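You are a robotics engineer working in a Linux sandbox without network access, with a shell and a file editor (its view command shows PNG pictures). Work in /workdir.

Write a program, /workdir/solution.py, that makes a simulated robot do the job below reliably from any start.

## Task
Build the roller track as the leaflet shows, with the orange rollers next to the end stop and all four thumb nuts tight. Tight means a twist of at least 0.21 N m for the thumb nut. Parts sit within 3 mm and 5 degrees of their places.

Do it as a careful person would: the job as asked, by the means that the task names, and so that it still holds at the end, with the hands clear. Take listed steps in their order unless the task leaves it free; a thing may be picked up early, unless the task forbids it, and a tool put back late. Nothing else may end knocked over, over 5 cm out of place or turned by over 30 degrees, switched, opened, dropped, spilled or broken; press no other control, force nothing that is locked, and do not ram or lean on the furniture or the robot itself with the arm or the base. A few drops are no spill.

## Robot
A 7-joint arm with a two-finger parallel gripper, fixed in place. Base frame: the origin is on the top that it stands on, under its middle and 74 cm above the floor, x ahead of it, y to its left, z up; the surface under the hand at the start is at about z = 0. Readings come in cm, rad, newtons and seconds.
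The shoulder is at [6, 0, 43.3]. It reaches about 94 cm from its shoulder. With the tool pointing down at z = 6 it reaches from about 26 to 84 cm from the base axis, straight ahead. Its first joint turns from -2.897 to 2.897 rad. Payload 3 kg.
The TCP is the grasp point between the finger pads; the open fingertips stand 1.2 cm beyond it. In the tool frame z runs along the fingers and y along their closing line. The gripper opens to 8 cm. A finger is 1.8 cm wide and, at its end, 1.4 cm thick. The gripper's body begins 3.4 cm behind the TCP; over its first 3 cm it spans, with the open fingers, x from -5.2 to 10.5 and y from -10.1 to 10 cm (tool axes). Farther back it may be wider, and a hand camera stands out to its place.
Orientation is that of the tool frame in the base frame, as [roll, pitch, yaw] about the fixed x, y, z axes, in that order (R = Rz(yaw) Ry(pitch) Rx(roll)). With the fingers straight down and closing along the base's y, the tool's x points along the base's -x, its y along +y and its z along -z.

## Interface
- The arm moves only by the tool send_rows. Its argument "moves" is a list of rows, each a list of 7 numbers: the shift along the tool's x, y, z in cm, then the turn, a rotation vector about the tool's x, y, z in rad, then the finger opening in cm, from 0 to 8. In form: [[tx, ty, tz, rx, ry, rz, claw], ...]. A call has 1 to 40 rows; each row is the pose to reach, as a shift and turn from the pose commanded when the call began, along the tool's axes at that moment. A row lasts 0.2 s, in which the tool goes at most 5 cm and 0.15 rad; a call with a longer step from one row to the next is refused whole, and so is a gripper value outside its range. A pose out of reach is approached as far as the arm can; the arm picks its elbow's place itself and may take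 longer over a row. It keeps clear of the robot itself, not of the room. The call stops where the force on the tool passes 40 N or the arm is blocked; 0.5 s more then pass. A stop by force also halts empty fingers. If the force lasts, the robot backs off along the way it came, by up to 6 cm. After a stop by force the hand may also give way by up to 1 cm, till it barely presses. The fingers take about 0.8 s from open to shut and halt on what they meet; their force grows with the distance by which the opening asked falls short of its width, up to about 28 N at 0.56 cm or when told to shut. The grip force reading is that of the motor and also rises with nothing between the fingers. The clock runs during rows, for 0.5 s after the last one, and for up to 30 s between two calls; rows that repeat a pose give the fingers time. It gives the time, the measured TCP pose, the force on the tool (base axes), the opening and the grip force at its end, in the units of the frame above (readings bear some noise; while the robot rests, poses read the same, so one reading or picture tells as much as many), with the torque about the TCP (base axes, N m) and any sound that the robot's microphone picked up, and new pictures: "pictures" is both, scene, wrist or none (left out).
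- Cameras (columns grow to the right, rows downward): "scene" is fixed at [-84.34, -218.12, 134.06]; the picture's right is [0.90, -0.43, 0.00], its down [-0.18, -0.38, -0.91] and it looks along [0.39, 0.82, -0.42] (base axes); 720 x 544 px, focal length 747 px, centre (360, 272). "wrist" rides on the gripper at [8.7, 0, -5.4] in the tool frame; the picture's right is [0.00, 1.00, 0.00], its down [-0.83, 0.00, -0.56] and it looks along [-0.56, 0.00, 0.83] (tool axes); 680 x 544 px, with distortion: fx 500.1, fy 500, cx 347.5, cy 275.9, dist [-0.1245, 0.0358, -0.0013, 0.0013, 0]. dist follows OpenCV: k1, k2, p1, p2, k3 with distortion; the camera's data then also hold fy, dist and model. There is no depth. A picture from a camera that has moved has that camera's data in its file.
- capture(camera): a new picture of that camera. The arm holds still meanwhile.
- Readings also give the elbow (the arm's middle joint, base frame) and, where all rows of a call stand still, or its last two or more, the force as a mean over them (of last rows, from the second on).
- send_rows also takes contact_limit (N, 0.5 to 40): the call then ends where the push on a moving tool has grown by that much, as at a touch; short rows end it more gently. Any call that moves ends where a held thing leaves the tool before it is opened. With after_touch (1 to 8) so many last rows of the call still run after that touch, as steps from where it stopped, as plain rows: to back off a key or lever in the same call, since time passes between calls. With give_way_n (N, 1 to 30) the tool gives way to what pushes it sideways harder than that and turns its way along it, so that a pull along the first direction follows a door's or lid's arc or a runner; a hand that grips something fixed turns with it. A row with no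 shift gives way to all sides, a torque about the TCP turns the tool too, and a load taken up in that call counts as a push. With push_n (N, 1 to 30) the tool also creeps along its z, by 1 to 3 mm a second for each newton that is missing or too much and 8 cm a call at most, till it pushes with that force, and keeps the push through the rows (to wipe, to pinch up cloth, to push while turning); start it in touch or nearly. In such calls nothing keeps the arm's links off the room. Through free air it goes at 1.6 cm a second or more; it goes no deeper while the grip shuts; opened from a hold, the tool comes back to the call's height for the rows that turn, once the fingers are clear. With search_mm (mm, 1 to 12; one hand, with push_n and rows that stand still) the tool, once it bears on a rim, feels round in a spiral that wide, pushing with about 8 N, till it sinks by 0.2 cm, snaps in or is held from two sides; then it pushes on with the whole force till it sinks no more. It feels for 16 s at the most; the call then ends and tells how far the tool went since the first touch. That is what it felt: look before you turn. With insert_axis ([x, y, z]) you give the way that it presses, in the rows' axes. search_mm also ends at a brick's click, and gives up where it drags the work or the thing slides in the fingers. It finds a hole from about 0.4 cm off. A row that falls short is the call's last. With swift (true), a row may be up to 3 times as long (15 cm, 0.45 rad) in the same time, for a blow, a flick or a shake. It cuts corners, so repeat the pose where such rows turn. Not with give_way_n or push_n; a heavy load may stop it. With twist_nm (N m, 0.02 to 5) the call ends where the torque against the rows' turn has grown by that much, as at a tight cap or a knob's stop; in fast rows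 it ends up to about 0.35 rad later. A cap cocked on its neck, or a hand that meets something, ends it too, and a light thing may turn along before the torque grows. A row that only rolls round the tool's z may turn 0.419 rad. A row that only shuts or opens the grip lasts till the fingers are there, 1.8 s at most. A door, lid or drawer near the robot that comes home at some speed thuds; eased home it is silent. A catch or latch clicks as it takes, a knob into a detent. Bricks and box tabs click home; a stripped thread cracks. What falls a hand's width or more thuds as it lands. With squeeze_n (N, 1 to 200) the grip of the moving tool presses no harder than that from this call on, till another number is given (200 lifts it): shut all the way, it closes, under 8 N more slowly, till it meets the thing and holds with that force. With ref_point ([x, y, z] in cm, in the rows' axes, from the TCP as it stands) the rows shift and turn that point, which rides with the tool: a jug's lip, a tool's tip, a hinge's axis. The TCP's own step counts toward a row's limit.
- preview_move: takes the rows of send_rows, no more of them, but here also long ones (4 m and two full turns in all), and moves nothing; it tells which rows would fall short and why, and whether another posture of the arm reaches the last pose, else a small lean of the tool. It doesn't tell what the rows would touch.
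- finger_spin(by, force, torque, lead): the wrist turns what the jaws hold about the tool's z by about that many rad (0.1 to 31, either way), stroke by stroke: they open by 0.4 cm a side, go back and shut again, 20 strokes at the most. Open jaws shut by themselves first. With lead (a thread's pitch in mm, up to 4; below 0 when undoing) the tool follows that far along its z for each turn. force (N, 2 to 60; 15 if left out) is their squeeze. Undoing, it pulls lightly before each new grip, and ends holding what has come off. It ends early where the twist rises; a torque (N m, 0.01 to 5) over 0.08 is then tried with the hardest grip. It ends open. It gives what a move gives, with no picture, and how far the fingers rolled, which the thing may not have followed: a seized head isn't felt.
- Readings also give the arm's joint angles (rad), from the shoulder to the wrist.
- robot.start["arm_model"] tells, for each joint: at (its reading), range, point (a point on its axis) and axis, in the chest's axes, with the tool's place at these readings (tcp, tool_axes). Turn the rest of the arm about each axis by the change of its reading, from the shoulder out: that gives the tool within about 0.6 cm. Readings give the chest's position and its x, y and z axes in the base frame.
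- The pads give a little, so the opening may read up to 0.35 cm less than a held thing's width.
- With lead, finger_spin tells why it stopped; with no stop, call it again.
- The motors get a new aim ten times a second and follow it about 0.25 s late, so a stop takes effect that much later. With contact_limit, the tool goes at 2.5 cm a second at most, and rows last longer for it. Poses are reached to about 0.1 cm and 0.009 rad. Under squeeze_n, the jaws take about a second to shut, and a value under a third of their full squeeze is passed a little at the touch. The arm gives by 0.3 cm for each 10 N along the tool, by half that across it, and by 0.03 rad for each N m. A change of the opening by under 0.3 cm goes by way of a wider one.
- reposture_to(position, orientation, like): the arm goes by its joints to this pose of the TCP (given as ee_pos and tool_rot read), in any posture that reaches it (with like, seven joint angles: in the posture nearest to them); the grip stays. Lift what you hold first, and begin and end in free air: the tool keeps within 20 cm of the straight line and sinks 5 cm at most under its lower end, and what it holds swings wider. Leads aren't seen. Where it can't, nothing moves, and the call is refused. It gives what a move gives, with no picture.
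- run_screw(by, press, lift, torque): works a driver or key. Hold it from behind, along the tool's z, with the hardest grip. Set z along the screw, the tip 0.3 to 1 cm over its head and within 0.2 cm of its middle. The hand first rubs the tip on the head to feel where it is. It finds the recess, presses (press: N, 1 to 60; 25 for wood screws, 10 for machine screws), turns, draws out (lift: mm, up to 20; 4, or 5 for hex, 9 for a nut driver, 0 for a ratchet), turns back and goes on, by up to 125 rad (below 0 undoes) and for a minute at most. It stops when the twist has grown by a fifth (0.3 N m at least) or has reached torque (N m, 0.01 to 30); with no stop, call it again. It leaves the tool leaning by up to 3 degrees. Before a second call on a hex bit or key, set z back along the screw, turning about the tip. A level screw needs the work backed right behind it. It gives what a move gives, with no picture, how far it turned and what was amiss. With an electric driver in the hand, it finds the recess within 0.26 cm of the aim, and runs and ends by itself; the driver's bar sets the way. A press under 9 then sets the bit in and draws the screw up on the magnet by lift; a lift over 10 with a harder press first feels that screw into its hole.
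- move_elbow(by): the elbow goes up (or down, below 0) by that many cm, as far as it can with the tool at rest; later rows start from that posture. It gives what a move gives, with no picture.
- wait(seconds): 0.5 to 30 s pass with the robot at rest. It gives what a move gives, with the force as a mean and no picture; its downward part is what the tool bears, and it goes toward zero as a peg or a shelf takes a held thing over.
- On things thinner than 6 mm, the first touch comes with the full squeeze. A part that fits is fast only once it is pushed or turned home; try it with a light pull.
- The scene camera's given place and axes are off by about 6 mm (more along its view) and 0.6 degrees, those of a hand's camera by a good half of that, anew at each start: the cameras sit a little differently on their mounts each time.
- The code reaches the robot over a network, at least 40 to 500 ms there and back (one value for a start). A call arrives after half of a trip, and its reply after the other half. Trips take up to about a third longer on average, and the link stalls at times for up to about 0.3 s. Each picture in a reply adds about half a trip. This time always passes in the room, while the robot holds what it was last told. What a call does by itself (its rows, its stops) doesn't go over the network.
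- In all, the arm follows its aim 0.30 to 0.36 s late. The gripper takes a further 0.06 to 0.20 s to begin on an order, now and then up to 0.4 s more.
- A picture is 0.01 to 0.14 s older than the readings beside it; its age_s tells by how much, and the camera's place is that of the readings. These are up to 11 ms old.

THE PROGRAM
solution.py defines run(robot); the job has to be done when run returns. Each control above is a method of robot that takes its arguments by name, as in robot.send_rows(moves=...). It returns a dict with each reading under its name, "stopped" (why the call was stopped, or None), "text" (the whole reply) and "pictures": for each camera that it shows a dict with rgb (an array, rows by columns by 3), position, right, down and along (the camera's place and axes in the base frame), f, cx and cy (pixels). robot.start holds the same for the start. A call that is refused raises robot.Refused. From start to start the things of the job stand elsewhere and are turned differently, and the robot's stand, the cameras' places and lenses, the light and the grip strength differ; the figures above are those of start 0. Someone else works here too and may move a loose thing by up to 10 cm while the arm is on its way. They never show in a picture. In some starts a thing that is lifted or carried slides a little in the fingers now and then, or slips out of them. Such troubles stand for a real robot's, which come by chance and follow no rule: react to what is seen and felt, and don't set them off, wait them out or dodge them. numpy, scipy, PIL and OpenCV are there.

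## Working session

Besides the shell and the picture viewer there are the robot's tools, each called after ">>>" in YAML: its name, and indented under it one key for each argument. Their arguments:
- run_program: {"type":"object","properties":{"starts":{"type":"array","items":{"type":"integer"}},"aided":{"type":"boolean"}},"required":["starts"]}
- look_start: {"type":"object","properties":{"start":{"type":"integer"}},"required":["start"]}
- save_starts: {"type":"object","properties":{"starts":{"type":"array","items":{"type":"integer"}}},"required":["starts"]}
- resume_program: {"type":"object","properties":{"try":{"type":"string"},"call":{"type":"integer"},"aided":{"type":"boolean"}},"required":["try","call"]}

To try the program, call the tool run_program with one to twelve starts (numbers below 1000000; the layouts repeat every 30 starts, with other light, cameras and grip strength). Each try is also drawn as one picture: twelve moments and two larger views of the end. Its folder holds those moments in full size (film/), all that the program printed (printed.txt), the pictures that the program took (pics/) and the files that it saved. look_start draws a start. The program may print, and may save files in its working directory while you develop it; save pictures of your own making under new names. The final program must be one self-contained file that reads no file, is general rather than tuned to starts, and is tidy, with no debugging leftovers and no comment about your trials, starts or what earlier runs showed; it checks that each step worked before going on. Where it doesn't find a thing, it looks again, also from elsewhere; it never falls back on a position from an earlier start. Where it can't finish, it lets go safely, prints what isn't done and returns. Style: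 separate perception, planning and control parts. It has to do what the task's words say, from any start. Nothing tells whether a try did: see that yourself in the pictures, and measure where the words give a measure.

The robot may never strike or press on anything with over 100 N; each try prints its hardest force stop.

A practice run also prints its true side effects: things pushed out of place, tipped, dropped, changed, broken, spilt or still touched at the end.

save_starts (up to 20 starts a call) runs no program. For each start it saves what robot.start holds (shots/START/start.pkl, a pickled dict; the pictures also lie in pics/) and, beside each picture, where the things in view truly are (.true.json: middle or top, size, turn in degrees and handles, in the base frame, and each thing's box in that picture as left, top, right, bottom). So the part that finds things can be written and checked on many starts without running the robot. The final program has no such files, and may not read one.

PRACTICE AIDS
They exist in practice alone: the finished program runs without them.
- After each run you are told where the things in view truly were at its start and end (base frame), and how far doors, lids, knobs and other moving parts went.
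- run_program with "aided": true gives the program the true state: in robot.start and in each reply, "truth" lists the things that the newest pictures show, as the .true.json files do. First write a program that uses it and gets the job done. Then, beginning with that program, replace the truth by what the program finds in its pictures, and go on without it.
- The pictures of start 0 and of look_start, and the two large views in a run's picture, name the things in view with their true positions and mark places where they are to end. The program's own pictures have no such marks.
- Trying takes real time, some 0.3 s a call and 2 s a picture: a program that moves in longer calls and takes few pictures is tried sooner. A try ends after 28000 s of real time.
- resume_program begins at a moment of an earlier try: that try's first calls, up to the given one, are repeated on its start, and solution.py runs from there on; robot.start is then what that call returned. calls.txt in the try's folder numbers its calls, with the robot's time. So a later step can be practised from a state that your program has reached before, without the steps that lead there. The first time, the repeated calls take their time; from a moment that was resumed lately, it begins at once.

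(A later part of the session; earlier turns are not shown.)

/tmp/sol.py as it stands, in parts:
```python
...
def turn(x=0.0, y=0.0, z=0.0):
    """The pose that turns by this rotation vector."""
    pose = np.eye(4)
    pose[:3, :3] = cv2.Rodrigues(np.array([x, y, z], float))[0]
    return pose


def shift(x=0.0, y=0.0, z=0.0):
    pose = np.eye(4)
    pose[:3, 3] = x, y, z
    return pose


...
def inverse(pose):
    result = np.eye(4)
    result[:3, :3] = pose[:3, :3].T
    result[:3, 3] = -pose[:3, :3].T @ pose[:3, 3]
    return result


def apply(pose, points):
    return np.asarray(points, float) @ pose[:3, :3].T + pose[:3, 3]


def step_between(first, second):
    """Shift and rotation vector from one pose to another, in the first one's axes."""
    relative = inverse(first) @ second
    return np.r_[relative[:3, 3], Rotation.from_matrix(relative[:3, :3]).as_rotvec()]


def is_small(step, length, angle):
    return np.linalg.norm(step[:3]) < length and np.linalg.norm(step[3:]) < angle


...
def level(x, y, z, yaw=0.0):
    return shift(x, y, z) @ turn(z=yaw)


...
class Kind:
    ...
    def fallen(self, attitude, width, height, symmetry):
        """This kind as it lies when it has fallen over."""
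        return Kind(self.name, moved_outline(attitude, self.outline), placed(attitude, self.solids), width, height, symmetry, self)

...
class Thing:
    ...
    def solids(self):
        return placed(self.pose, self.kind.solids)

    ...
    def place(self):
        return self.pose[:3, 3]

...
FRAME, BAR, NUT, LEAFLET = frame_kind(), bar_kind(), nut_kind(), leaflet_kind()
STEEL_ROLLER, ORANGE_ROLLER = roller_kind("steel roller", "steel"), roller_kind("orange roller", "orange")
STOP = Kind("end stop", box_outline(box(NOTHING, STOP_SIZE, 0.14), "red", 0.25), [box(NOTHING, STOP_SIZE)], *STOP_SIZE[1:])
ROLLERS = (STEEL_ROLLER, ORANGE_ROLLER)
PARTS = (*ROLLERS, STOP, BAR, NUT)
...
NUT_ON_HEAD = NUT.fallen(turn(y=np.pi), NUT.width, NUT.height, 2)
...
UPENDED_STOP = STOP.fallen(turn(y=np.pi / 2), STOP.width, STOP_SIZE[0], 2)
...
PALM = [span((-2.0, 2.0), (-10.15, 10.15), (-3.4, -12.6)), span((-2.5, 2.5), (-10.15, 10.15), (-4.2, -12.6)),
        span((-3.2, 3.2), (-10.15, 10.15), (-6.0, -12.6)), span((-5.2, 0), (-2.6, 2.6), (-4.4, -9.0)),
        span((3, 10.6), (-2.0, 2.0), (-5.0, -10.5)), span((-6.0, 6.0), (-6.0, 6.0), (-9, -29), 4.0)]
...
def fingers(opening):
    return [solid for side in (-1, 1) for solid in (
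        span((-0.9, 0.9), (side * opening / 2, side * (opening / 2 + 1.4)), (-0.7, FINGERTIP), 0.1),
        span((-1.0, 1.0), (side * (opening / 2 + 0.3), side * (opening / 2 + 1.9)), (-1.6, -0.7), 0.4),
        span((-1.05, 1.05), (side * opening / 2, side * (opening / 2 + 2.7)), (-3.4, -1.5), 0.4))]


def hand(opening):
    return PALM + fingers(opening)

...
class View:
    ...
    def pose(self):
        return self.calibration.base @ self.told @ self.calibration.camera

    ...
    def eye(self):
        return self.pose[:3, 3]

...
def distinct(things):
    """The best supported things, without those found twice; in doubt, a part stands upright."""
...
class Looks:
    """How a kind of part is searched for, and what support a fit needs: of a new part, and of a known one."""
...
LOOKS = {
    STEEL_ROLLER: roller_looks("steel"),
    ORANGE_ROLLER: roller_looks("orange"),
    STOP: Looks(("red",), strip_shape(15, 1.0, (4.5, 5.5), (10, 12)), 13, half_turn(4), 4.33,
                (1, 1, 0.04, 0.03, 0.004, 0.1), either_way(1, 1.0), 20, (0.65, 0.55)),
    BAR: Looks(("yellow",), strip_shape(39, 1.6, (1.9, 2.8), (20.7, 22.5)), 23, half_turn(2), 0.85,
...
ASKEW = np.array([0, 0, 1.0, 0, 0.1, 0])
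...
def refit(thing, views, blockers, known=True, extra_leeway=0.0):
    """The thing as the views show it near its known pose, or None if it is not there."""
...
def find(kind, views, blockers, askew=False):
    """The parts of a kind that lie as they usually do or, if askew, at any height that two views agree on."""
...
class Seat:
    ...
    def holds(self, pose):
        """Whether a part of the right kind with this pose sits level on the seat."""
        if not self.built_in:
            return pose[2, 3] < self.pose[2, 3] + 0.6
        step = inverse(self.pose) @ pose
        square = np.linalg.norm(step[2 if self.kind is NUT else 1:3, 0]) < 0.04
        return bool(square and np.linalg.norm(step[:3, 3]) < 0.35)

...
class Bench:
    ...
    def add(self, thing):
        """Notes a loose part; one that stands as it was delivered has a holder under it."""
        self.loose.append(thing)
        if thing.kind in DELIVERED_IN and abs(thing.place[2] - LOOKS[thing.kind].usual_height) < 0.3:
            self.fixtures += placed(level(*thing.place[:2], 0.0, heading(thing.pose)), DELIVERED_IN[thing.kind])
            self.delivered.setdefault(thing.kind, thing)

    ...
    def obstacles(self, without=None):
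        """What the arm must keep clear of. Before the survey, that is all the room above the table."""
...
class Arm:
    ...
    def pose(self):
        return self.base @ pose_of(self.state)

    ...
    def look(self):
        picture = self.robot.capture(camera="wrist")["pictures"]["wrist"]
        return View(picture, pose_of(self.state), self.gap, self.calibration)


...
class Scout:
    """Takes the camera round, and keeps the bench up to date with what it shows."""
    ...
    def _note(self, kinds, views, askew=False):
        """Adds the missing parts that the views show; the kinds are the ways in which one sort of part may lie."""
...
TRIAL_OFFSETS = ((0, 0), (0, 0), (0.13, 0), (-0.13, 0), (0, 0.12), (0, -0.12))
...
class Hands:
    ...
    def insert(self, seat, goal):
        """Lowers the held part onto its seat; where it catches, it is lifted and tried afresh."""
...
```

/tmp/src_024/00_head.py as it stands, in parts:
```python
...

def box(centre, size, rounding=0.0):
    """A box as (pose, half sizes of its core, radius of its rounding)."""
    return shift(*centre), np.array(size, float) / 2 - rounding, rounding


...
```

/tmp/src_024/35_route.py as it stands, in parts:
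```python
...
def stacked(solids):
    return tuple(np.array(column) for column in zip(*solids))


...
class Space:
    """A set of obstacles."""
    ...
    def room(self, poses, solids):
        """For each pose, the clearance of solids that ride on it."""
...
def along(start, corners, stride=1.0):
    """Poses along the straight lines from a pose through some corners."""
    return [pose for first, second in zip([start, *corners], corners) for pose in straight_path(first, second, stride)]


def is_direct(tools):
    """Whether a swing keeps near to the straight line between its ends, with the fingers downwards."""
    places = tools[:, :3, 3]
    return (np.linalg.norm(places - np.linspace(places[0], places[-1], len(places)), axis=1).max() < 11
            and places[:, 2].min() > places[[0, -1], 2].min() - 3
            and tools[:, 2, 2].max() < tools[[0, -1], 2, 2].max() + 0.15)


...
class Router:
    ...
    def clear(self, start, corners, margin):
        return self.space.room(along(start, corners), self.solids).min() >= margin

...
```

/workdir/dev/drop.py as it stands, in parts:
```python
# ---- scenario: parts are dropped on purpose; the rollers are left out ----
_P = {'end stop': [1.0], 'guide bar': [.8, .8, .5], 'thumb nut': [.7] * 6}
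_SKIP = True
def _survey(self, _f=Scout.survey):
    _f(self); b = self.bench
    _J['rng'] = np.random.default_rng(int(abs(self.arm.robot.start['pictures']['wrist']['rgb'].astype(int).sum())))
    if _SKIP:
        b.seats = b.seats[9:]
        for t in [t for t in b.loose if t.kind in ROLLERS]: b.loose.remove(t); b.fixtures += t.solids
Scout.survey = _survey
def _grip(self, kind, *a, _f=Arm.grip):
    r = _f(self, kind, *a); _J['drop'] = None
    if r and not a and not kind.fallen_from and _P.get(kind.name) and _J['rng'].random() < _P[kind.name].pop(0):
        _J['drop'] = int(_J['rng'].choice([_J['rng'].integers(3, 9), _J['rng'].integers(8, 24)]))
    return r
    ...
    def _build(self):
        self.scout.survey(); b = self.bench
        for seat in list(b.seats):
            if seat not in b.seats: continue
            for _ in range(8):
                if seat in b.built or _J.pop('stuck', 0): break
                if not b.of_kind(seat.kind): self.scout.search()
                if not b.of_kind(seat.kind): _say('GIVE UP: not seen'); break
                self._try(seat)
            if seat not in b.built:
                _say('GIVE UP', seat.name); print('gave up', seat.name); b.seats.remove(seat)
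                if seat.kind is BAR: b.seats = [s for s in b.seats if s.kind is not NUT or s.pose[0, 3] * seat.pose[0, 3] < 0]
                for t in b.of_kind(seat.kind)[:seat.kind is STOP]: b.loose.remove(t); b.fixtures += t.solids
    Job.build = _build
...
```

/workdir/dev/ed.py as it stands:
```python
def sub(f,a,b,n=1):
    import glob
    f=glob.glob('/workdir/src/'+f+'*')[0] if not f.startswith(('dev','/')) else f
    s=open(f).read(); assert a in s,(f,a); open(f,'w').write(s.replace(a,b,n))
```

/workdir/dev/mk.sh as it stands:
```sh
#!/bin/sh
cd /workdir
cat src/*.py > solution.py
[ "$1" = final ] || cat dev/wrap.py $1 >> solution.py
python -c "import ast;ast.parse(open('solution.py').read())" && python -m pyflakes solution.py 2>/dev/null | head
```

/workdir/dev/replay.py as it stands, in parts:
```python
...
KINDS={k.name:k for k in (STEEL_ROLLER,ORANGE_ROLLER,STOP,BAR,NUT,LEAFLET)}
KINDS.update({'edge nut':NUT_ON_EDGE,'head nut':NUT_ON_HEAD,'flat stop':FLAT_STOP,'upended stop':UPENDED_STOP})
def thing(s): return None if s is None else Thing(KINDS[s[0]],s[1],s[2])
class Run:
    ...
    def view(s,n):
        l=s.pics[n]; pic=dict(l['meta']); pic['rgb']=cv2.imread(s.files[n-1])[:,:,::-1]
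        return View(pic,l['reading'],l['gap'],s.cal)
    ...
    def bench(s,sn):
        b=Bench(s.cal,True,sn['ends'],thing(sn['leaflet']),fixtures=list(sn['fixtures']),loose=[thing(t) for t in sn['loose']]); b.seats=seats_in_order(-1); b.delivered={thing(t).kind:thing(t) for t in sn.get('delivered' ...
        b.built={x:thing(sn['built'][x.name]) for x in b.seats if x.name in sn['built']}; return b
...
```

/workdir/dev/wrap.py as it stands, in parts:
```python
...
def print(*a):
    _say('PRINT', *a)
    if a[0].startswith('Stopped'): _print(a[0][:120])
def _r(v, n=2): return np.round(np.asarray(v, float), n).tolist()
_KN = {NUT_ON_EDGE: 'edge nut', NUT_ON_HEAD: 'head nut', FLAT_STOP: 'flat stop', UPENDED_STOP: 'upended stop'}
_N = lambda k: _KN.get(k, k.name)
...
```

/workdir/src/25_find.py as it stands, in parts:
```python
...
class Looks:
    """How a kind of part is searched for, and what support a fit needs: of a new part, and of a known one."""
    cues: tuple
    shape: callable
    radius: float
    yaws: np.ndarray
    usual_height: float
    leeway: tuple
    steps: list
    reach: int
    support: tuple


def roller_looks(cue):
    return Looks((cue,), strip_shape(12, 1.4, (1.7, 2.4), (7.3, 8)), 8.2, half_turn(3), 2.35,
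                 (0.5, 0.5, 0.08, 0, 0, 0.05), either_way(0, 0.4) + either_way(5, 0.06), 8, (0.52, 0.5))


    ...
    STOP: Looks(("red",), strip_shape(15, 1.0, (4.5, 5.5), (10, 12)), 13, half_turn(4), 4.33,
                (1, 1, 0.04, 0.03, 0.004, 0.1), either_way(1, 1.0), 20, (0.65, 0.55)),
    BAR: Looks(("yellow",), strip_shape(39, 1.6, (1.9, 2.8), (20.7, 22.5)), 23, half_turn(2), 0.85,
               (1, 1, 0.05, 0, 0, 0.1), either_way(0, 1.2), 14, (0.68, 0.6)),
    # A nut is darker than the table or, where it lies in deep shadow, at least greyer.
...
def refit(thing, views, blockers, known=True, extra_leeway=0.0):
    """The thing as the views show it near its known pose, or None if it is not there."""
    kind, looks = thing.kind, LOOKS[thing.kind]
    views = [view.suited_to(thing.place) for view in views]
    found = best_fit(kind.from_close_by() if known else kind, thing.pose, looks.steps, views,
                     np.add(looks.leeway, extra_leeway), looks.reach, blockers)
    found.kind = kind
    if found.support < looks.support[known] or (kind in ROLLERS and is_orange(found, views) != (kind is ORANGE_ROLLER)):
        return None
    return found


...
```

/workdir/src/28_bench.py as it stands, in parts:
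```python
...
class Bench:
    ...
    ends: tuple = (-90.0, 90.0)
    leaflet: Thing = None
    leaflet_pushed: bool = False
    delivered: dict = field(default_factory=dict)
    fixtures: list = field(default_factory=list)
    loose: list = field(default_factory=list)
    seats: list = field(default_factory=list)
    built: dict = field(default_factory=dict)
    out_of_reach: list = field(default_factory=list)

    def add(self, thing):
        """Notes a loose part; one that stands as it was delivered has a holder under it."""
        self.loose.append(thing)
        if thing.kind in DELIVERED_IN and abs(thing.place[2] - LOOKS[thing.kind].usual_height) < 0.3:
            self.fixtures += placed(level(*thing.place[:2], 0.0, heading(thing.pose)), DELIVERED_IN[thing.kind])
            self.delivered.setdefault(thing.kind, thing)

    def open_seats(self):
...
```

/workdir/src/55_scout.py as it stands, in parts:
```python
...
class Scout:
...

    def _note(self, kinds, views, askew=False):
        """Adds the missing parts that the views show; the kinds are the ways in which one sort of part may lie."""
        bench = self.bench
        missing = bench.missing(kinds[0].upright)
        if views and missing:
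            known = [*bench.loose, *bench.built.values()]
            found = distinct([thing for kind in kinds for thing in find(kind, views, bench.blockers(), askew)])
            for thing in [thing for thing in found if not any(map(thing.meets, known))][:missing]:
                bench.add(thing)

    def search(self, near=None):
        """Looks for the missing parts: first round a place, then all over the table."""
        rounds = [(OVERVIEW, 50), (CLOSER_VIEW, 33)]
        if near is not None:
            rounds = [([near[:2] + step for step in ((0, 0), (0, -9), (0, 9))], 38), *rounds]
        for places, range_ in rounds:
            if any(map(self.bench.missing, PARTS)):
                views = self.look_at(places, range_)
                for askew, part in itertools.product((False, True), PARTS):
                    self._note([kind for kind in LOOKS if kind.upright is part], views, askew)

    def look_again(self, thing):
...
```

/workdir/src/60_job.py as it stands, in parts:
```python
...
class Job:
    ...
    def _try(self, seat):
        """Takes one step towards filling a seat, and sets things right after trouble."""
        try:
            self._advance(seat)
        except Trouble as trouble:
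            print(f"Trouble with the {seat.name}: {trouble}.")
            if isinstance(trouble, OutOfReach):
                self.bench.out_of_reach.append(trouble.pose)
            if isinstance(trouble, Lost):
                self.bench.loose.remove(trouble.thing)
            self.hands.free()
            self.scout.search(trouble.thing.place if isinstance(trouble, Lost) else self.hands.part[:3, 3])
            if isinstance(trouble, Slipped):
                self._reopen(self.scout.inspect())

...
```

```bash
cd /workdir; cp -r src /tmp/src_025; cat > /tmp/e1.py <<'E'
import sys; sys.path.insert(0,'/workdir/dev')
from ed import sub
# stop: tolerant way in
sub('40','''                         for inward, depth, tilt in ((0.3, -0.5, 0.05), (0.3, 0.5, 0.05), (-0.11, 0.6, 0.05),
                                                     (-0.11, 0.8, 0.0), (0.0, 1.2, 0.0))]''',
'''                         for inward, depth, tilt in ((0.45, -0.7, 0.12), (0.45, 0.9, 0.12), (0.0, 0.9, 0.12),
                                                     (-0.08, 0.9, 0.06), (-0.11, 1.0, 0.0), (0.0, 1.5, 0.0))]''')
sub('40','''def in_hand(tool, pose):
    """A part's pose in the tool's axes once the pads have centred it and squared it up."""
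    held = inverse(tool) @ pose
    across = np.array([0.0, np.copysign(1.0, held[1, 1]), 0.0])
    up = held[:3, 2] * [1, 0, 1]
    up /= np.linalg.norm(up)
    held[:3, :3] = np.c_[np.cross(across, up), across, up]
    held[1, 3] = 0.0
    return held


''','')
sub('10','''def hand(opening):
    return PALM + fingers(opening)
''','''def hand(opening):
    return PALM + fingers(opening)


def in_hand(tool, pose):
    """A part's pose in the tool's axes once the pads have centred it and squared it up."""
    held = inverse(tool) @ pose
    across = np.array([0.0, np.copysign(1.0, held[1, 1]), 0.0])
    up = held[:3, 2] * [1, 0, 1]
    up /= np.linalg.norm(up)
    held[:3, :3] = np.c_[np.cross(across, up), across, up]
    held[1, 3] = 0.0
    return held
''')
sub('25','''        if best_score > 0.78:
            break
    return best
''','''        if best_score > 0.78:
            break
    if best is not None and kind in (STOP, UPENDED_STOP):
        # Seen edge-on, the plate shows only a large slide for certain; the pads keep it square.
        return held if is_small(step_between(held, best), 0.45, 0.06) else in_hand(np.eye(4), best)
    return best
''')
sub('28','''    def holds(self, pose):
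        """Whether a part of the right kind with this pose sits level on the seat."""''','''    def holds(self, pose, slack=1.0):
        """Whether a part of the right kind with this pose sits level on the seat."""''')
sub('28','''[2 if self.kind is NUT else 1:3, 0]) < 0.04
        return bool(square and np.linalg.norm(step[:3, 3]) < 0.35)''','''[2 if self.kind is NUT else 1:3, 0]) < 0.04 * slack
        return bool(square and np.linalg.norm(step[:3, 3]) < 0.35 * slack)''')
sub('60','''TRIAL_OFFSETS = ((0, 0), (0, 0), (0.13, 0), (-0.13, 0), (0, 0.12), (0, -0.12))
''','')
sub('40','''def way_in(seat, goal, tool):''','''def trial_goals(seat, goal):
    """Where to aim a part in turn while it catches; the stop is tried further and further to its two sides."""
    if seat.kind.upright is STOP:
        thin = goal[:3, seat.kind.solids[0][0][:3, 1].argmax()]
        return [shift(*(offset * thin)) @ goal for offset in (0, 0, 0.12, -0.12, 0.25, -0.25, 0.4, -0.4)]
    return [shift(*offset) @ goal for offset in ((0, 0), (0, 0), (0.13, 0), (-0.13, 0), (0, 0.12), (0, -0.12))]


def way_in(seat, goal, tool):''')
sub('60','''        for offset in TRIAL_OFFSETS:''','''        for trial in trial_goals(seat, goal):''')
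sub('60','way_in(seat, shift(*offset) @ goal, arm.aim)','way_in(seat, trial, arm.aim)')
sub('60','''            if seat.holds(self.part):
                return
''','''            if seat.holds(self.part, 2.5 if seat.kind is STOP else 1.0):
                return
''')
# nuts aslant / inverted
sub('10','''NUT_ON_EDGE = NUT''','''NUT_ASLANT = NUT.fallen(turn(y=0.73), NUT.width, 2.2, 1)
NUT_ON_EDGE = NUT''')
sub('25','''    NUT_ON_EDGE: Looks(''','''    NUT_ASLANT: Looks(("black", "grey"), nut_shape, 2.6, np.zeros(1), 1.1, (0.5, 0.5, 0.05, 0, 0, 0.5),
                      [k * np.pi / 3 * np.eye(6)[5] for k in range(1, 6)], 8, (0.7, 0.55)),
    NUT_ON_EDGE: Looks(''')
sub('25','ASKEW = np.array([0, 0, 1.0, 0, 0.1, 0])','ASKEW = np.array([0, 0, 1.0, 0.1, 0.1, 0])')
sub('55','''        """Corrects a part's pose by a new picture, and tells whether it was there."""
        found = refit(thing, [self.arm.look()], self.bench.blockers(thing))
        if found:
            thing.pose = found.pose
        return found is not None
''','''        """Corrects a part's pose, and which way up a nut lies, by a new picture; tells whether it was there."""
        views, blockers = [self.arm.look()], self.bench.blockers(thing)
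        kinds = (NUT, NUT_ON_HEAD) if thing.kind in (NUT, NUT_ON_HEAD) else (thing.kind,)
        fits = [refit(Thing(kind, thing.pose), views, blockers, extra_leeway=ASKEW / 2 * is_askew(thing)) for kind in kinds]
        for found in distinct(filter(None, fits))[:1]:
            thing.kind, thing.pose = found.kind, found.pose
        return any(fits)
''')
sub('25','''def is_orange(thing, views):''','''def is_askew(thing):
    """Whether a part lies tilted, or higher or lower than parts of its kind usually do."""
    return thing.pose[2, 2] < 0.999 or abs(thing.place[2] - LOOKS[thing.kind].usual_height) > 0.3


def is_orange(thing, views):''')
sub('28','abs(thing.place[2] - LOOKS[thing.kind].usual_height) < 0.3','not is_askew(thing)')
sub('60','''        before = thing.pose
        if not''','''        kind, before = thing.kind, thing.pose
        if not''')
sub('60','''        if not is_small(step_between(before, thing.pose), 0.7, 0.06):''','''        if thing.kind is not kind or not is_small(step_between(before, thing.pose), 0.7, 0.06):''')
sub('40','''         NUT_ON_EDGE: fallen_nut_grips,''','''         NUT_ASLANT: fallen_nut_grips, NUT_ON_EDGE: fallen_nut_grips,''')
sub('40','''            height = 1.45 if thing.kind is NUT_ON_HEAD else 0.95
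            poses = [level(*seat.pose[:2, 3], height, yaw) @ turn(y=-1.3)''','''            height, angle = {NUT_ON_HEAD: (1.45, 1.3), NUT_ON_EDGE: (0.95, 1.3), NUT_ASLANT: (0.8, 0.7)}[thing.kind]
            poses = [level(*seat.pose[:2, 3], height, yaw) @ turn(y=-angle)''')
E
python /tmp/e1.py; sed -i "s/_KN = {NUT_ON_EDGE/_KN = {NUT_ASLANT: 'slant nut', NUT_ON_EDGE/" dev/wrap.py; sed -i "s/KINDS.update({'edge nut'/KINDS.update({'slant nut':NUT_ASLANT,'edge nut'/" dev/replay.py
cat > /tmp/f2.py <<'E'
"""search results vs truth, offline: RUN key"""
import sys; sys.path.insert(0,'/workdir/dev')
from replay import *
key=sys.argv[1]; part={'stop':STOP,'nut':NUT,'bar':BAR,'steel':STEEL_ROLLER,'brake':ORANGE_ROLLER}[key]
KN={v:k for k,v in KINDS.items()}
for d in sum((sorted(glob.glob('/workdir/runs/'+a)) for a in sys.argv[2:]),[]):
    try: R=Run(d)
    except Exception: continue
    seen=[]
    for i,sn in enumerate(R.snaps):
        if sn['tag']!='search' or sn['t']<80 or sn['pics']+3 not in R.pics: continue
        b=R.bench(sn); ns=range(sn['pics']+1,sn['pics']+4); known=[*b.loose,*b.built.values()]
        T={tuple(np.round(t['centre'])):(apply(R.base,t['centre'])+[0,0,.12],t['tilt']) for n in ns for t in R.pics[n]['truth'] or [] if key in t['name']}
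        T=[x for x in T.values() if all(np.linalg.norm(x[0]-k.place)>1 for k in known if k.kind.upright is part) and not any(np.linalg.norm(x[0]-s)<.3 for s in seen)]
        if not T: continue
        seen+=[x[0] for x in T]; views=[R.view(n) for n in ns]; t0=time.time()
        for askew in (False,True):
            F=[t for t in distinct([t for k in LOOKS if k.upright is part for t in find(k,views,b.blockers(),askew)]) if not any(map(t.meets,known))]
            if F: break
        print(d[-7:],'p%d'%ns[0],[(p.round(1).tolist(),tl) for p,tl in T],'->','askew'*askew,[(KN[t.kind],'%.2f'%t.support,min((np.round(t.place-p,1).tolist() for p,_ in T),key=np.linalg.norm),int(np.degrees(np.arccos(min(1,t.pose[2,2]))))) for t in F],'%.0fs'%(time.time()-t0),flush=True)
E
(python /tmp/f2.py stop '025*' > /tmp/f2_stop.txt 2>&1 &) ; python /tmp/f2.py nut '025*' 2>&1 | sed 's/, /,/g;s/-0\.0\b/0/g;s/\b0\.0\b/0/g'; cat /tmp/f2_stop.txt | sed 's/, /,/g;s/-0\.0\b/0/g;s/\b0\.0\b/0/g'
```

```text
start31 p61 [([-5.0,34.2,1.8],90)] -> askew [('edge nut','0.76',[13.0,11.1,0.6],0),('slant nut','0.75',[20.0,-8.8,-0.9],1),('slant nut','0.72',[1.6,0,2.2],2),('edge nut','0.71',[-1.5,-26.8,4.4],11),('edge nut','0.70',[-0.1,8.5,1.8],5),('slant nut','0.70',[-2.2,-14.4,-1.9],0)] 72s
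start31 p69 [([6.2,16.8,1.8],57)] ->  [('slant nut','0.89',[-14.0,5.4,-0.7],0),('slant nut','0.73',[-9.9,17.8,-0.7],0),('head nut','0.71',[2.1,24.9,-1.1],0)] 10s
start31 p77 [([-11.7,36.0,0.7],0)] ->  [('thumb nut','0.96',[-0.1,0.1,0],0),('slant nut','0.84',[18.0,-19.4,0.4],0)] 12s
start31 p85 [([-9.7,34.7,0.7],0)] ->  [('thumb nut','0.80',[-0.1,0.1,0],0),('slant nut','0.72',[15.9,-17.9,0.4],0)] 11s
start31 p92 [([-12.1,36.2,0.7],0)] ->  [('thumb nut','0.93',[-0.1,0.1,0],0),('slant nut','0.77',[18.4,-19.7,0.4],0)] 12s
start32 p71 [([-19.4,29.9,0.8],0)] ->  [('thumb nut','0.94',[0,0,-0.1],0),('edge nut','0.72',[12.9,15.6,0.5],0)] 9s
start32 p88 [([-19.3,22.7,0.8],0)] ->  [('thumb nut','0.96',[0,0,-0.1],0),('slant nut','0.85',[14.0,23.4,0.3],0),('edge nut','0.78',[12.8,18.4,0.5],0)] 8s
start32 p93 [([-17.9,22.0,0.8],0)] ->  [('thumb nut','0.95',[0,0,-0.1],0),('edge nut','0.70',[11.3,19.1,0.5],0)] 9s
start32 p101 [([-24.3,37.2,0.8],0)] ->  [('thumb nut','1.00',[0,0.1,0],0)] 9s
start32 p115 [([-17.0,41.2,0.8],0)] ->  [('thumb nut','0.92',[0,0,0],0),('edge nut','0.84',[10.4,-13.7,0.5],0)] 10s
start37 p56 [([-15.0,37.3,0.7],0)] ->  [('thumb nut','0.97',[0,0,0],0)] 10s
start37 p64 [([-20.3,37.0,0.7],0)] ->  [('thumb nut','0.98',[0.1,0,0],0)] 9s
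start37 p72 [([8.7,16.1,8.1],0)] ->  [('slant nut','0.70',[-0.4,25.0,-7.0],0)] 9s
start37 p103 [([-20.1,43.9,0.7],0)] ->  [('thumb nut','0.99',[0,0,0],0),('edge nut','0.78',[13.6,-16.4,0.6],0)] 9s
start37 p114 [([-14.0,40.9,0.7],0)] ->  [('thumb nut','1.00',[0,0,0],0),('edge nut','0.76',[22.0,-4.5,0.6],0),('edge nut','0.71',[7.4,-13.6,0.6],0)] 10s
start37 p127 [([-2.9,2.5,0.7],0)] ->  [('thumb nut','0.98',[0,0,0],0),('slant nut','0.80',[10.7,23.8,0.4],0),('slant nut','0.76',[-9.8,-38.1,0.4],0)] 8s
start38 p60 [([-23.8,26.3,0.7],0)] ->  [('thumb nut','0.97',[0,0,0],0),('edge nut','0.83',[17.4,19.3,0.6],0),('edge nut','0.78',[17.4,14.6,0.6],0)] 7s
start38 p67 [([-12.7,32.6,0.7],0)] ->  [('thumb nut','0.93',[-0.1,0,0],0)] 11s
start38 p83 [([-11.2,25.9,0.7],0)] ->  [('thumb nut','0.92',[0,0.1,0],0)] 10s
start40 p110 [([-1.1,29.8,1.9],90)] ->  [('head nut','0.72',[-5.2,-18.3,-1.1],0),('slant nut','0.70',[-5.8,-9.4,-0.8],0)] 11s
start40 p117 [([-23.2,37.5,0.8],0)] ->  [('thumb nut','0.90',[0,0,0],0),('edge nut','0.90',[14.4,-14.7,0.5],0),('edge nut','0.74',[16.8,-10.2,0.5],0)] 9s
start40 p156 [([-14.5,40.4,0.8],0)] ->  [('thumb nut','0.94',[0,-0.1,0],0)] 11s
start40 p170 [([-14.1,41.1,0.8],0)] ->  [('thumb nut','0.96',[0.1,0,0],0)] 10s
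start41 p58 [([-31.2,25.6,0.8],0)] ->  [('thumb nut','0.94',[0,0,0],0),('edge nut','0.78',[25.0,2.4,0.5],0)] 5s
start41 p70 [([-22.6,43.6,0.8],0)] ->  [('thumb nut','0.97',[0,0,0],0),('edge nut','0.83',[16.1,-16.1,0.5],0)] 8s
start41 p86 [([-15.3,18.0,0.8],0)] ->  [('thumb nut','0.99',[0,0.1,0],0),('head nut','0.73',[8.0,2.4,0],0)] 10s
start41 p94 [([-30.0,34.5,1.1],42)] ->  [('head nut','0.78',[0.6,-0.2,-0.3],0),('head nut','0.73',[22.6,-14.3,-0.3],0)] 12s
start41 p108 [([-13.9,25.9,0.8],0)] ->  [('thumb nut','0.99',[0,0.1,0],0)] 11s
start41 p122 [([-19.9,35.6,0.8],0)] ->  [('thumb nut','0.96',[0,0.1,0],0)] 10s
start44 p94 [([-12.7,31.4,0.7],0)] ->  [('thumb nut','0.92',[0,0.1,0],0)] 11s
start44 p110 [([-12.3,30.7,0.7],0)] ->  [('thumb nut','0.95',[0,0,0],0),('head nut','0.89',[2.7,-8.1,0],0)] 11s
start44 p118 [([-11.6,28.3,0.7],0)] ->  [('thumb nut','0.98',[0,0.1,0],0)] 10s
start44 p132 [([-13.9,26.0,0.7],0)] ->  [('thumb nut','0.97',[0,0,0],0)] 11s
start47 p125 [([-19.7,27.6,0.8],0)] ->  [('thumb nut','1.00',[0,0,0],0)] 8s
start47 p130 [([5.7,21.4,1.1],42)] ->  [('slant nut','0.99',[0,0,0],0),('slant nut','0.76',[9.7,-1.0,0],0),('slant nut','0.70',[-12.8,-36.1,0],0)] 10s
start47 p138 [([0.3,22.5,0.8],0)] ->  [('thumb nut','0.96',[0,-0.1,0],0),('head nut','0.93',[-7.9,-0.4,-0.1],0),('head nut','0.74',[-7.9,-7.6,0],0),('slant nut','0.72',[-7.3,-36.7,0.3],0)] 9s
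start47 p158 [([0,1.7,0.8],0)] ->  [('thumb nut','1.00',[0,0,0],0),('edge nut','0.79',[8.3,24.9,0.5],0),('slant nut','0.75',[-12.5,-31.5,0.3],0),('slant nut','0.70',[8.0,-29.6,0.3],0)] 7s
start47 p168 [([-17.1,47.0,0.8],0)] ->  [('thumb nut','1.00',[0,0,-0.1],0),('edge nut','0.81',[10.5,-19.7,0.5],0)] 9s
start47 p180 [([-13.5,38.6,0.8],0)] ->  [('thumb nut','0.98',[0,0,0],0)] 10s
start47 p188 [([-26.6,31.0,0.8],0)] ->  [('thumb nut','1.00',[0,0,0],0),('head nut','0.77',[19.2,-10.7,0],0)] 11s
start47 p196 [([0.4,11.2,0.8],0)] ->  [('thumb nut','1.00',[0,-0.1,0],0),('slant nut','0.78',[-7.4,10.1,0.3],0),('slant nut','0.73',[-12.9,-41.0,0.3],0),('edge nut','0.71',[7.9,-39.2,0.5],0)] 8s
start47 p206 [([-14.0,32.0,0.8],0)] ->  [('thumb nut','1.00',[0,0,0],0)] 10s
start51 p71 [([-13.9,19.8,0.8],180)] ->  [('thumb nut','0.90',[0,0,0],0)] 10s
start51 p79 [([-27.7,30.3,0.8],0)] ->  [('thumb nut','0.93',[0,0.1,0],0),('edge nut','0.88',[21.5,2.0,0.5],0),('head nut','0.86',[27.6,8.7,0],0),('edge nut','0.78',[21.5,-2.4,0.5],0)] 6s
start51 p87 [([-24.5,29.6,0.8],0)] ->  [('thumb nut','1.00',[0,0.1,0],0),('head nut','0.82',[17.0,-7.4,0],0)] 9s
start51 p114 [([-14.0,32.0,0.8],180)] ->  [('thumb nut','0.95',[0.1,0,0],0)] 11s
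start51 p135 [([-13.4,37.2,0.8],180)] ->  [('thumb nut','0.93',[0.1,0,0],0)] 11s
start54 p153 [([-14.5,38.0,0.7],0),([-27.7,17.6,0.7],0)] ->  [('thumb nut','1.00',[0,0,0],0),('thumb nut','0.97',[0,0,0],0),('edge nut','0.91',[8.1,3.1,0.6],0)] 7s
start54 p165 [([-5.0,22.7,0.7],0)] ->  [('thumb nut','0.88',[0,0,0],0)] 10s
start54 p173 [([-7.7,25.1,1.2],90)] ->  [('edge nut','0.74',[0.1,0,0.1],0)] 11s
start31 p20 [([-10.2,-30.8,3.7],0)] ->  [('end stop','0.99',[0,0.1,0.6],0),('upended stop','0.88',[0,-2.0,5.2],0)] 4s
start32 p20 [([-9.4,-33.6,2.3],58)] -> askew [('end stop','0.99',[0,0,-0.1],56)] 15s
start37 p20 [([-10.4,-33.8,3.3],81)] -> askew [('end stop','1.00',[0,0,0],80)] 16s
start37 p25 [([-11.6,-38.8,2.8],90)] -> askew [('end stop','0.98',[0,0.1,0],87)] 15s
start37 p29 [([-12.1,-38.9,2.5],95)] -> askew [('end stop','0.95',[0.1,-0.1,0.1],80)] 15s
start37 p33 [([-12.7,-41.2,2.1],93)] -> askew [('end stop','1.00',[0,0.1,0],90)] 15s
start37 p37 [([-15.4,-43.9,1.7],90)] ->  [('flat stop','0.65',[0.1,0.1,-1.4],0)] 4s
start38 p20 [([-14.5,-33.7,4.3],0)] ->  [('end stop','1.00',[0,0,0],0),('upended stop','0.68',[0,2.5,4.5],0)] 4s
start40 p20 [([-9.9,-29.9,3.4],85)] -> askew [('end stop','1.00',[0,0,0],94)] 14s
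start40 p25 [([-15.0,-32.1,2.6],87)] -> askew [('end stop','1.00',[0,0,0],87)] 15s
start40 p29 [([-16.0,-40.3,2.3],98)] -> askew [('end stop','1.00',[0,0,0],82)] 14s
start40 p33 [([-13.8,-47.7,1.8],90)] -> askew [('end stop','1.00',[0,0,-0.1],90)] 14s
start40 p40 [([-15.1,-34.0,8.9],90)] ->  [('upended stop','0.99',[0,0,0],3)] 4s
start41 p19 [([-14.5,-34.0,4.4],0)] ->  [('end stop','1.00',[0,0,0],0),('upended stop','0.71',[0,2.1,4.5],0),('upended stop','0.66',[0,-0.2,4.5],0)] 4s
start44 p20 [([-14.5,-34.3,4.3],0)] ->  [('end stop','1.00',[0,0.1,0],0)] 3s
start45 p21 [([-14.5,-34.5,4.4],0)] ->  [('end stop','1.00',[0,0,-0.1],0),('upended stop','0.77',[0.1,-3.6,4.5],0)] 4s
start47 p19 [([-15.4,-40.8,2.2],80)] -> askew [('flat stop','1.00',[0,0,0],14)] 14s
start47 p23 [([-14.6,-42.2,2.0],85)] -> askew [('end stop','1.00',[0,0,0.1],83)] 14s
start47 p27 [([-14.3,-42.4,2.0],85)] -> askew [('end stop','1.00',[0,0,-0.1],94)] 14s
start47 p88 [([-14.9,-42.0,2.0],90)] -> askew [('flat stop','1.00',[0.1,-0.1,-0.1],11)] 14s
start51 p19 [([-14.5,-34.2,4.4],0)] ->  [('end stop','0.99',[0.1,0,-0.1],0),('upended stop','0.81',[0.1,2.4,4.5],0),('upended stop','0.81',[0.1,0.6,4.5],0)] 3s
start54 p20 [([-11.2,-33.2,2.7],84)] -> askew [('end stop','1.00',[0,0,0],81)] 14s
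start54 p24 [([-11.8,-34.7,2.7],86)] -> askew [('end stop','1.00',[0,0,0.1],84)] 14s
start54 p28 [([-11.8,-41.9,1.8],110)] ->  [('flat stop','0.70',[-0.1,0.3,-1.6],0)] 4s
```

```bash
cd /workdir; cat src/35_route.py | sed -n 1,75p
```

```text
# =============================================================================
# Planning: ways that keep clear of things
# =============================================================================

TIGHT, ROOMY, WIDE = 0.08, 0.7, 2.2  # clearances: beside a part, on a straight way, on a swing of the joints


def stacked(solids):
    return tuple(np.array(column) for column in zip(*solids))


def extents(poses, halves, roundings):
    """Half sizes of upright boxes round the given ones."""
    return np.einsum("...ab,...b->...a", np.abs(poses[..., :3, :3]), halves) + roundings[..., None]


def separation(first, second):
    """A lower bound on the distances between pairs of boxes; below zero where they overlap."""
    (first_poses, first_halves, first_roundings), (second_poses, second_halves, second_roundings) = first, second
    turns = first_poses[:, :3, :3].transpose(0, 2, 1) @ second_poses[:, :3, :3]
    centres = np.einsum("nba,nb->na", first_poses[:, :3, :3], second_poses[:, :3, 3] - first_poses[:, :3, 3])
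    there = centres
    for _ in range(4):
        here = np.clip(there, -first_halves, first_halves)
        local = np.clip(np.einsum("nba,nb->na", turns, here - centres), -second_halves, second_halves)
        there = centres + np.einsum("nab,nb->na", turns, local)
    own, other = np.broadcast_to(np.eye(3), turns.shape), turns.transpose(0, 2, 1)
    axes = np.concatenate([own, other, np.cross(own[:, :, None], other[:, None]).reshape(-1, 9, 3),
                           (there - here)[:, None]], 1)
    lengths = np.linalg.norm(axes, axis=2)
    gaps = (np.abs(np.einsum("nka,na->nk", axes, centres)) - np.einsum("nka,na->nk", np.abs(axes), first_halves)
            - np.einsum("nka,na->nk", np.abs(axes @ turns), second_halves))
    return np.where(lengths > 1e-6, gaps / (lengths + 1e-12), -np.inf).max(1) - first_roundings - second_roundings


class Space:
    """A set of obstacles."""
    HORIZON = 3.0

    def __init__(self, solids):
        self.boxes = stacked(solids)
        self.extents = extents(*self.boxes)

    def room(self, poses, solids):
        """For each pose, the clearance of solids that ride on it."""
        own, halves, roundings = stacked(solids)
        moved = np.array(poses)[:, None] @ own
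        apart = (np.abs(moved[:, :, None, :3, 3] - self.boxes[0][:, :3, 3])
                 - extents(moved, halves, roundings)[:, :, None] - self.extents)
        pose, solid, obstacle = np.nonzero(apart.max(-1) < self.HORIZON)
        result = np.full(len(moved), self.HORIZON)
        np.minimum.at(result, pose, separation((moved[pose, solid], halves[solid], roundings[solid]),
                                               [column[obstacle] for column in self.boxes]))
        return result


def along(start, corners, stride=1.0):
    """Poses along the straight lines from a pose through some corners."""
    return [pose for first, second in zip([start, *corners], corners) for pose in straight_path(first, second, stride)]


def is_direct(tools):
    """Whether a swing keeps near to the straight line between its ends, with the fingers downwards."""
    places = tools[:, :3, 3]
    return (np.linalg.norm(places - np.linspace(places[0], places[-1], len(places)), axis=1).max() < 11
            and places[:, 2].min() > places[[0, -1], 2].min() - 3
            and tools[:, 2, 2].max() < tools[[0, -1], 2, 2].max() + 0.15)


@dataclass
class Leg:
    """A straight move to a pose or, with a posture, a swing of the joints."""
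    pose: np.ndarray
    posture: np.ndarray = None
```

```bash
cd /workdir; cat > /tmp/e2.py <<'E'
import sys; sys.path.insert(0,'/workdir/dev')
from ed import sub
s=open('/workdir/src/35_route.py').read()
a=s.index('def stacked(solids)'); b=s.index('def is_direct(')
block=s[a:b]; open('/workdir/src/35_route.py','w').write(s[:a]+s[b:])
k=block.index('def along(')
sub('00','def box(centre',block[k:]+'def box(centre')
h=open('/workdir/src/00_head.py').read().rstrip('\n')+'\n\n\n'+block[:k].rstrip('\n')+'\n'
open('/workdir/src/00_head.py','w').write(h)
sub('25','''    if found.support < looks.support[known] or (kind in ROLLERS and is_orange(found, views) != (kind is ORANGE_ROLLER)):
        return None
    return found''','''    if found.support < looks.support[known] or found.pose[2, 2] < 0.7:
        return None
    return None if kind in ROLLERS and is_orange(found, views) != (kind is ORANGE_ROLLER) else found''')
sub('28','''    out_of_reach: list = field(default_factory=list)
''','''    mistaken: list = field(default_factory=list)
    out_of_reach: list = field(default_factory=list)

    def is_plausible(self, thing):
        """Whether a find is new, rests on something, and lies neither inside a fixture nor where it proved a mistake."""
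        known = [*self.loose, *self.built.values(), *(other for other in self.mistaken if other.kind is thing.kind)]
        fixed, rest = (Space(solids).room([thing.pose], thing.kind.solids)[0]
                       for solids in (FRAME.solids + self.fixtures, self.obstacles()))
        return not (any(map(thing.meets, known)) or (is_askew(thing) and rest > 0.5)
                    or (thing.kind.upright is NUT and fixed < -0.3))
''')
sub('55','''    def _note(self, kinds, views, askew=False):
        """Adds the missing parts that the views show; the kinds are the ways in which one sort of part may lie."""
        bench = self.bench
        missing = bench.missing(kinds[0].upright)
        if views and missing:
            known = [*bench.loose, *bench.built.values()]
            found = distinct([thing for kind in kinds for thing in find(kind, views, bench.blockers(), askew)])
            for thing in [thing for thing in found if not any(map(thing.meets, known))][:missing]:
                bench.add(thing)
''','''    def _note(self, kinds, views, askew=False):
        """Adds the missing parts that the views show; the kinds are the ways in which one sort of part may lie."""
        bench, part, found = self.bench, kinds[0].upright, []
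        for aslant in (False, True)[:1 + askew]:
            if views and sum(thing.support > LOOKS[part].support[2] for thing in found) < bench.missing(part):
                finds = [thing for kind in kinds for thing in find(kind, views, bench.blockers(), aslant)]
                found = distinct(found + list(filter(bench.is_plausible, finds)))
        for thing in found[:bench.missing(part)]:
            bench.add(thing)
''')
sub('55','''                for askew, part in itertools.product((False, True), PARTS):
                    self._note([kind for kind in LOOKS if kind.upright is part], views, askew)
''','''                for part in PARTS:
                    self._note([kind for kind in LOOKS if kind.upright is part], views, askew=True)
        if any(map(self.bench.missing, PARTS)):
            self.bench.mistaken.clear()
''')
sub('25','what support a fit needs: of a new part, and of a known one."""','what support a fit needs: new, known, and to be beyond doubt."""')
sub('25','8, (0.52, 0.5))','8, (0.52, 0.5, 0.72))')
s=open('/workdir/src/25_find.py').read()
s=s.replace('(0.65, 0.55))','(0.65, 0.55, 0.88))').replace('(0.68, 0.6))','(0.68, 0.6, 0.88))').replace('(0.7, 0.55))','(0.7, 0.55, 0.85))')
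open('/workdir/src/25_find.py','w').write(s)
sub('60','''                self.bench.loose.remove(trouble.thing)
''','''                self.bench.loose.remove(trouble.thing)
                self.bench.mistaken.append(trouble.thing)
''')
E
python /tmp/e2.py; python - <<'E'
import re
s=open('/tmp/f2.py').read()
a=s.index("        for askew in (False,True):"); b=s.index("        print(")
s=s[:a]+"""        F=[]; b.add=F.append; b.missing=lambda k:len(T); Scout(None,b)._note([k for k in LOOKS if k.upright is part],views,True); askew=False
        if part is NUT and len(F)==len(T) and all(t.kind is NUT and min(np.linalg.norm(t.place-p) for p,_ in T)<.3 for t in F) and all(tl<5 for _,tl in T): continue
"""+s[b:]
open('/tmp/f2.py','w').write(s)
E
cp /tmp/f2.py dev/f2.py; (python /tmp/f2.py stop '025*' > /tmp/f2_stop.txt 2>&1; python /tmp/f2.py bar '025*' >> /tmp/f2_stop.txt 2>&1 ) & python /tmp/f2.py nut '025*' 2>&1 | sed 's/, /,/g;s/-0\.0\b/0/g;s/\b0\.0\b/0/g'; wait; cat /tmp/f2_stop.txt | sed 's/, /,/g;s/-0\.0\b/0/g;s/\b0\.0\b/0/g'
```

```text
Still running in the background as job /tmp/bash_jobs.1000/f95003a92133 (pid 9456).
```

```bash
cat /tmp/bash_jobs.1000/f95003a92133/stdout | cut -c1-170; cat /tmp/bash_jobs.1000/f95003a92133/stderr | tail
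```

```text
start31 p61 [([-5.0,34.2,1.8],90)] ->  [('slant nut','0.75',[20.0,-8.8,-0.9],1)] 70s
start31 p69 [([6.2,16.8,1.8],57)] ->  [('slant nut','0.99',[0,0.1,-0.1],12)] 67s
start31 p85 [([-9.7,34.7,0.7],0)] ->  [('slant nut','0.99',[15.8,-17.8,1.0],6)] 73s
start40 p110 [([-1.1,29.8,1.9],90)] ->  [] 61s
start41 p94 [([-30.0,34.5,1.1],42)] ->  [('head nut','0.79',[0.6,-0.3,-0.2],0)] 59s
start47 p130 [([5.7,21.4,1.1],42)] ->  [('slant nut','0.99',[0,0,0],0)] 9s
start51 p71 [([-13.9,19.8,0.8],180)] ->  [('thumb nut','0.90',[0,0,0],0)] 10s
start51 p114 [([-14.0,32.0,0.8],180)] ->  [('thumb nut','0.95',[0.1,0,0],0)] 10s
start51 p135 [([-13.4,37.2,0.8],180)] ->  [('thumb nut','0.93',[0.1,0,0],0)] 11s
start54 p173 [([-7.7,25.1,1.2],90)] ->  [('edge nut','0.74',[17.4,-11.7,6.0],19)] 62s
start31 p20 [([-10.2,-30.8,3.7],0)] ->  [('end stop','0.99',[0,0.1,0.6],0)] 4s
start32 p20 [([-9.4,-33.6,2.3],58)] ->  [('flat stop','0.97',[0,0,-0.1],32)] 15s
start37 p20 [([-10.4,-33.8,3.3],81)] ->  [('flat stop','1.00',[0,0,0],9)] 16s
start37 p25 [([-11.6,-38.8,2.8],90)] ->  [('flat stop','0.98',[0,0.1,0],9)] 15s
start37 p29 [([-12.1,-38.9,2.5],95)] ->  [('flat stop','1.00',[0,-0.1,0.1],15)] 15s
start37 p33 [([-12.7,-41.2,2.1],93)] ->  [('flat stop','1.00',[0,0.1,0],11)] 14s
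start37 p37 [([-15.4,-43.9,1.7],90)] ->  [('flat stop','1.00',[0,0,0],10)] 15s
start38 p20 [([-14.5,-33.7,4.3],0)] ->  [('end stop','1.00',[0,0,0],0)] 4s
start40 p20 [([-9.9,-29.9,3.4],85)] ->  [('flat stop','1.00',[0,0,0],9)] 16s
start40 p25 [([-15.0,-32.1,2.6],87)] ->  [('flat stop','1.00',[0,0,0],9)] 17s
start40 p29 [([-16.0,-40.3,2.3],98)] ->  [('flat stop','1.00',[0,0,0],13)] 16s
start40 p33 [([-13.8,-47.7,1.8],90)] ->  [('flat stop','1.00',[0,0,0],10)] 16s
start40 p40 [([-15.1,-34.0,8.9],90)] ->  [('upended stop','0.99',[0,0,0],3)] 4s
start41 p19 [([-14.5,-34.0,4.4],0)] ->  [('end stop','1.00',[0,0,0],0)] 4s
start44 p20 [([-14.5,-34.3,4.3],0)] ->  [('end stop','1.00',[0,0.1,0],0)] 4s
start45 p21 [([-14.5,-34.5,4.4],0)] ->  [('end stop','1.00',[0,0,-0.1],0)] 4s
start47 p19 [([-15.4,-40.8,2.2],80)] ->  [('flat stop','1.00',[0,0,0],14)] 16s
start47 p23 [([-14.6,-42.2,2.0],85)] ->  [('flat stop','1.00',[0,0,0.1],11)] 16s
start47 p27 [([-14.3,-42.4,2.0],85)] ->  [('flat stop','1.00',[0,0,0],11)] 16s
start47 p88 [([-14.9,-42.0,2.0],90)] ->  [('flat stop','1.00',[0.1,-0.1,-0.1],11)] 16s
start51 p19 [([-14.5,-34.2,4.4],0)] ->  [('end stop','0.99',[0.1,0,-0.1],0)] 4s
start54 p20 [([-11.2,-33.2,2.7],84)] ->  [('flat stop','1.00',[0,0,0],6)] 15s
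start54 p24 [([-11.8,-34.7,2.7],86)] ->  [('flat stop','1.00',[0,0,0.1],4)] 14s
start54 p28 [([-11.8,-41.9,1.8],110)] ->  [('flat stop','1.00',[0,0,0.1],20)] 13s
start31 p35 [([-14.2,1.2,0.8],0)] ->  [('guide bar','1.00',[0,0.1,0],0)] 3s
start32 p50 [([-12.9,-3.7,2.7],0)] ->  [('guide bar','0.84',[-0.1,0,0],2)] 16s
start32 p59 [([-15.3,-2.5,0.9],0)] ->  [('guide bar','1.00',[0,0.1,0],0)] 2s
start38 p30 [([-15.0,1.8,0.8],0)] ->  [('guide bar','1.00',[0.1,0,0],0)] 2s
start38 p46 [([-21.9,-6.0,0.8],0)] ->  [('guide bar','1.00',[-0.1,0,0],0)] 3s
start38 p50 [([-19.9,-3.2,0.8],0)] ->  [('guide bar','1.00',[0,0,0],0)] 3s
start40 p58 [([-20.0,-3.9,0.9],180)] ->  [('guide bar','1.00',[0,0,-0.1],0)] 3s
start40 p78 [([-14.0,-2.9,0.9],0)] ->  [('guide bar','0.99',[0.1,0,0],0)] 2s
start40 p100 [([-14.8,-2.9,0.9],0)] ->  [('guide bar','1.00',[0,0,0],0)] 2s
start41 p30 [([-13.1,-1.4,0.9],0)] ->  [('guide bar','1.00',[0,0.1,0],0)] 3s
start41 p34 [([-20.2,11.1,0.9],0)] ->  [('guide bar','1.00',[0,0.1,0],0)] 3s
start41 p48 [([-18.9,10.5,0.9],0)] ->  [('guide bar','1.00',[0,0.1,0],0)] 3s
start44 p58 [([8.8,0.1,5.8],0)] ->  [('guide bar','0.86',[0,0,0.1],4)] 13s
start44 p77 [([-15.6,-3.7,0.8],0)] ->  [('guide bar','1.00',[0.1,0,0.1],0)] 3s
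start45 p33 [([-15.7,-0.2,0.9],0)] ->  [('guide bar','1.00',[0,0.1,0],0)] 3s
start45 p41 [([-11.4,-0.4,1.1],90)] ->  [] 16s
start45 p72 [([-23.9,16.2,0.9],0)] ->  [('guide bar','1.00',[0,0.1,0],0)] 3s
start45 p101 [([-15.1,12.7,0.9],0)] ->  [('guide bar','1.00',[0,0,-0.1],0)] 3s
start47 p93 [([-24.2,-6.8,0.9],0)] ->  [('guide bar','1.00',[0,0,0],0)] 3s
start47 p97 [([-22.1,-6.9,0.9],0)] ->  [('guide bar','1.00',[0,0,-0.1],0)] 2s
start47 p114 [([-18.2,-5.6,0.9],0)] ->  [('guide bar','1.00',[0,0,0],0)] 3s
start51 p29 [([-13.7,-3.6,0.9],0)] ->  [('guide bar','0.98',[0.1,0,0],0)] 3s
start51 p33 [([-13.6,-6.6,0.9],0)] ->  [('guide bar','0.99',[0.1,0.1,0],0)] 3s
start51 p37 [([-21.6,13.4,0.9],0)] ->  [('guide bar','1.00',[0.1,0.1,0],0)] 3s
start54 p113 [([2.5,0,1.6],0)] ->  [('guide bar','1.00',[0,0,0],2)] 16s
start54 p138 [([-14.2,-1.9,0.8],0)] ->  [('guide bar','1.00',[0.1,0.1,0.1],0)] 3s
```

```bash
cd /workdir; python - <<'E'
import sys; sys.path.insert(0,'dev')
from ed import sub
sub('dev/drop.py',"_P = {'end stop': [1.0], 'guide bar': [.8, .8, .5], 'thumb nut': [.7] * 6}","_P = {'steel roller': [.45] * 9, 'orange roller': [.45] * 3, 'end stop': [.8], 'guide bar': [.4, .4], 'thumb nut': [.5] * 5}")
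sub('dev/drop.py',"""    if _SKIP:
        b.seats = b.seats[9:]""","""    if 0:
        b.seats = b.seats[9:]""")
sub('dev/drop.py',"_J['rng'].integers(8, 24)","_J['rng'].integers(6, 18)")
sub('dev/drop.py',"> 2200","> 3000")
sub('dev/drop.py',"for _ in range(8):","for _ in range(11):")
sub('dev/drop.py',"[:seat.kind is STOP]:","[:seat.kind is STOP or seat.kind in ROLLERS]:")
E
sh dev/mk.sh dev/drop.py; cat /tmp/t3.py | head -30
```

```text
import sys; sys.path.insert(0,'/workdir/dev')
import plantest, sol, signal, traceback
from plantest import *
def h(*a): raise TimeoutError
signal.signal(signal.SIGALRM,h)
for k in map(int,sys.argv[1:]):
    signal.alarm(40)
    try: play(k)
    except TimeoutError:
        tb=sys.exc_info()[2]
        while tb:
            f=tb.tb_frame
            if f.f_code.co_name=='play': print(k,'TIMEOUT',' '.join(f.f_locals['out']),f.f_locals['seat'].name,[t.place.round(1) for t in f.f_locals['things']])
            elif f.f_code.co_name in('drag','transfer','_press'): print('   in',f.f_code.co_name,f.f_locals.get('step'))
            tb=tb.tb_next
    signal.alarm(0)
```

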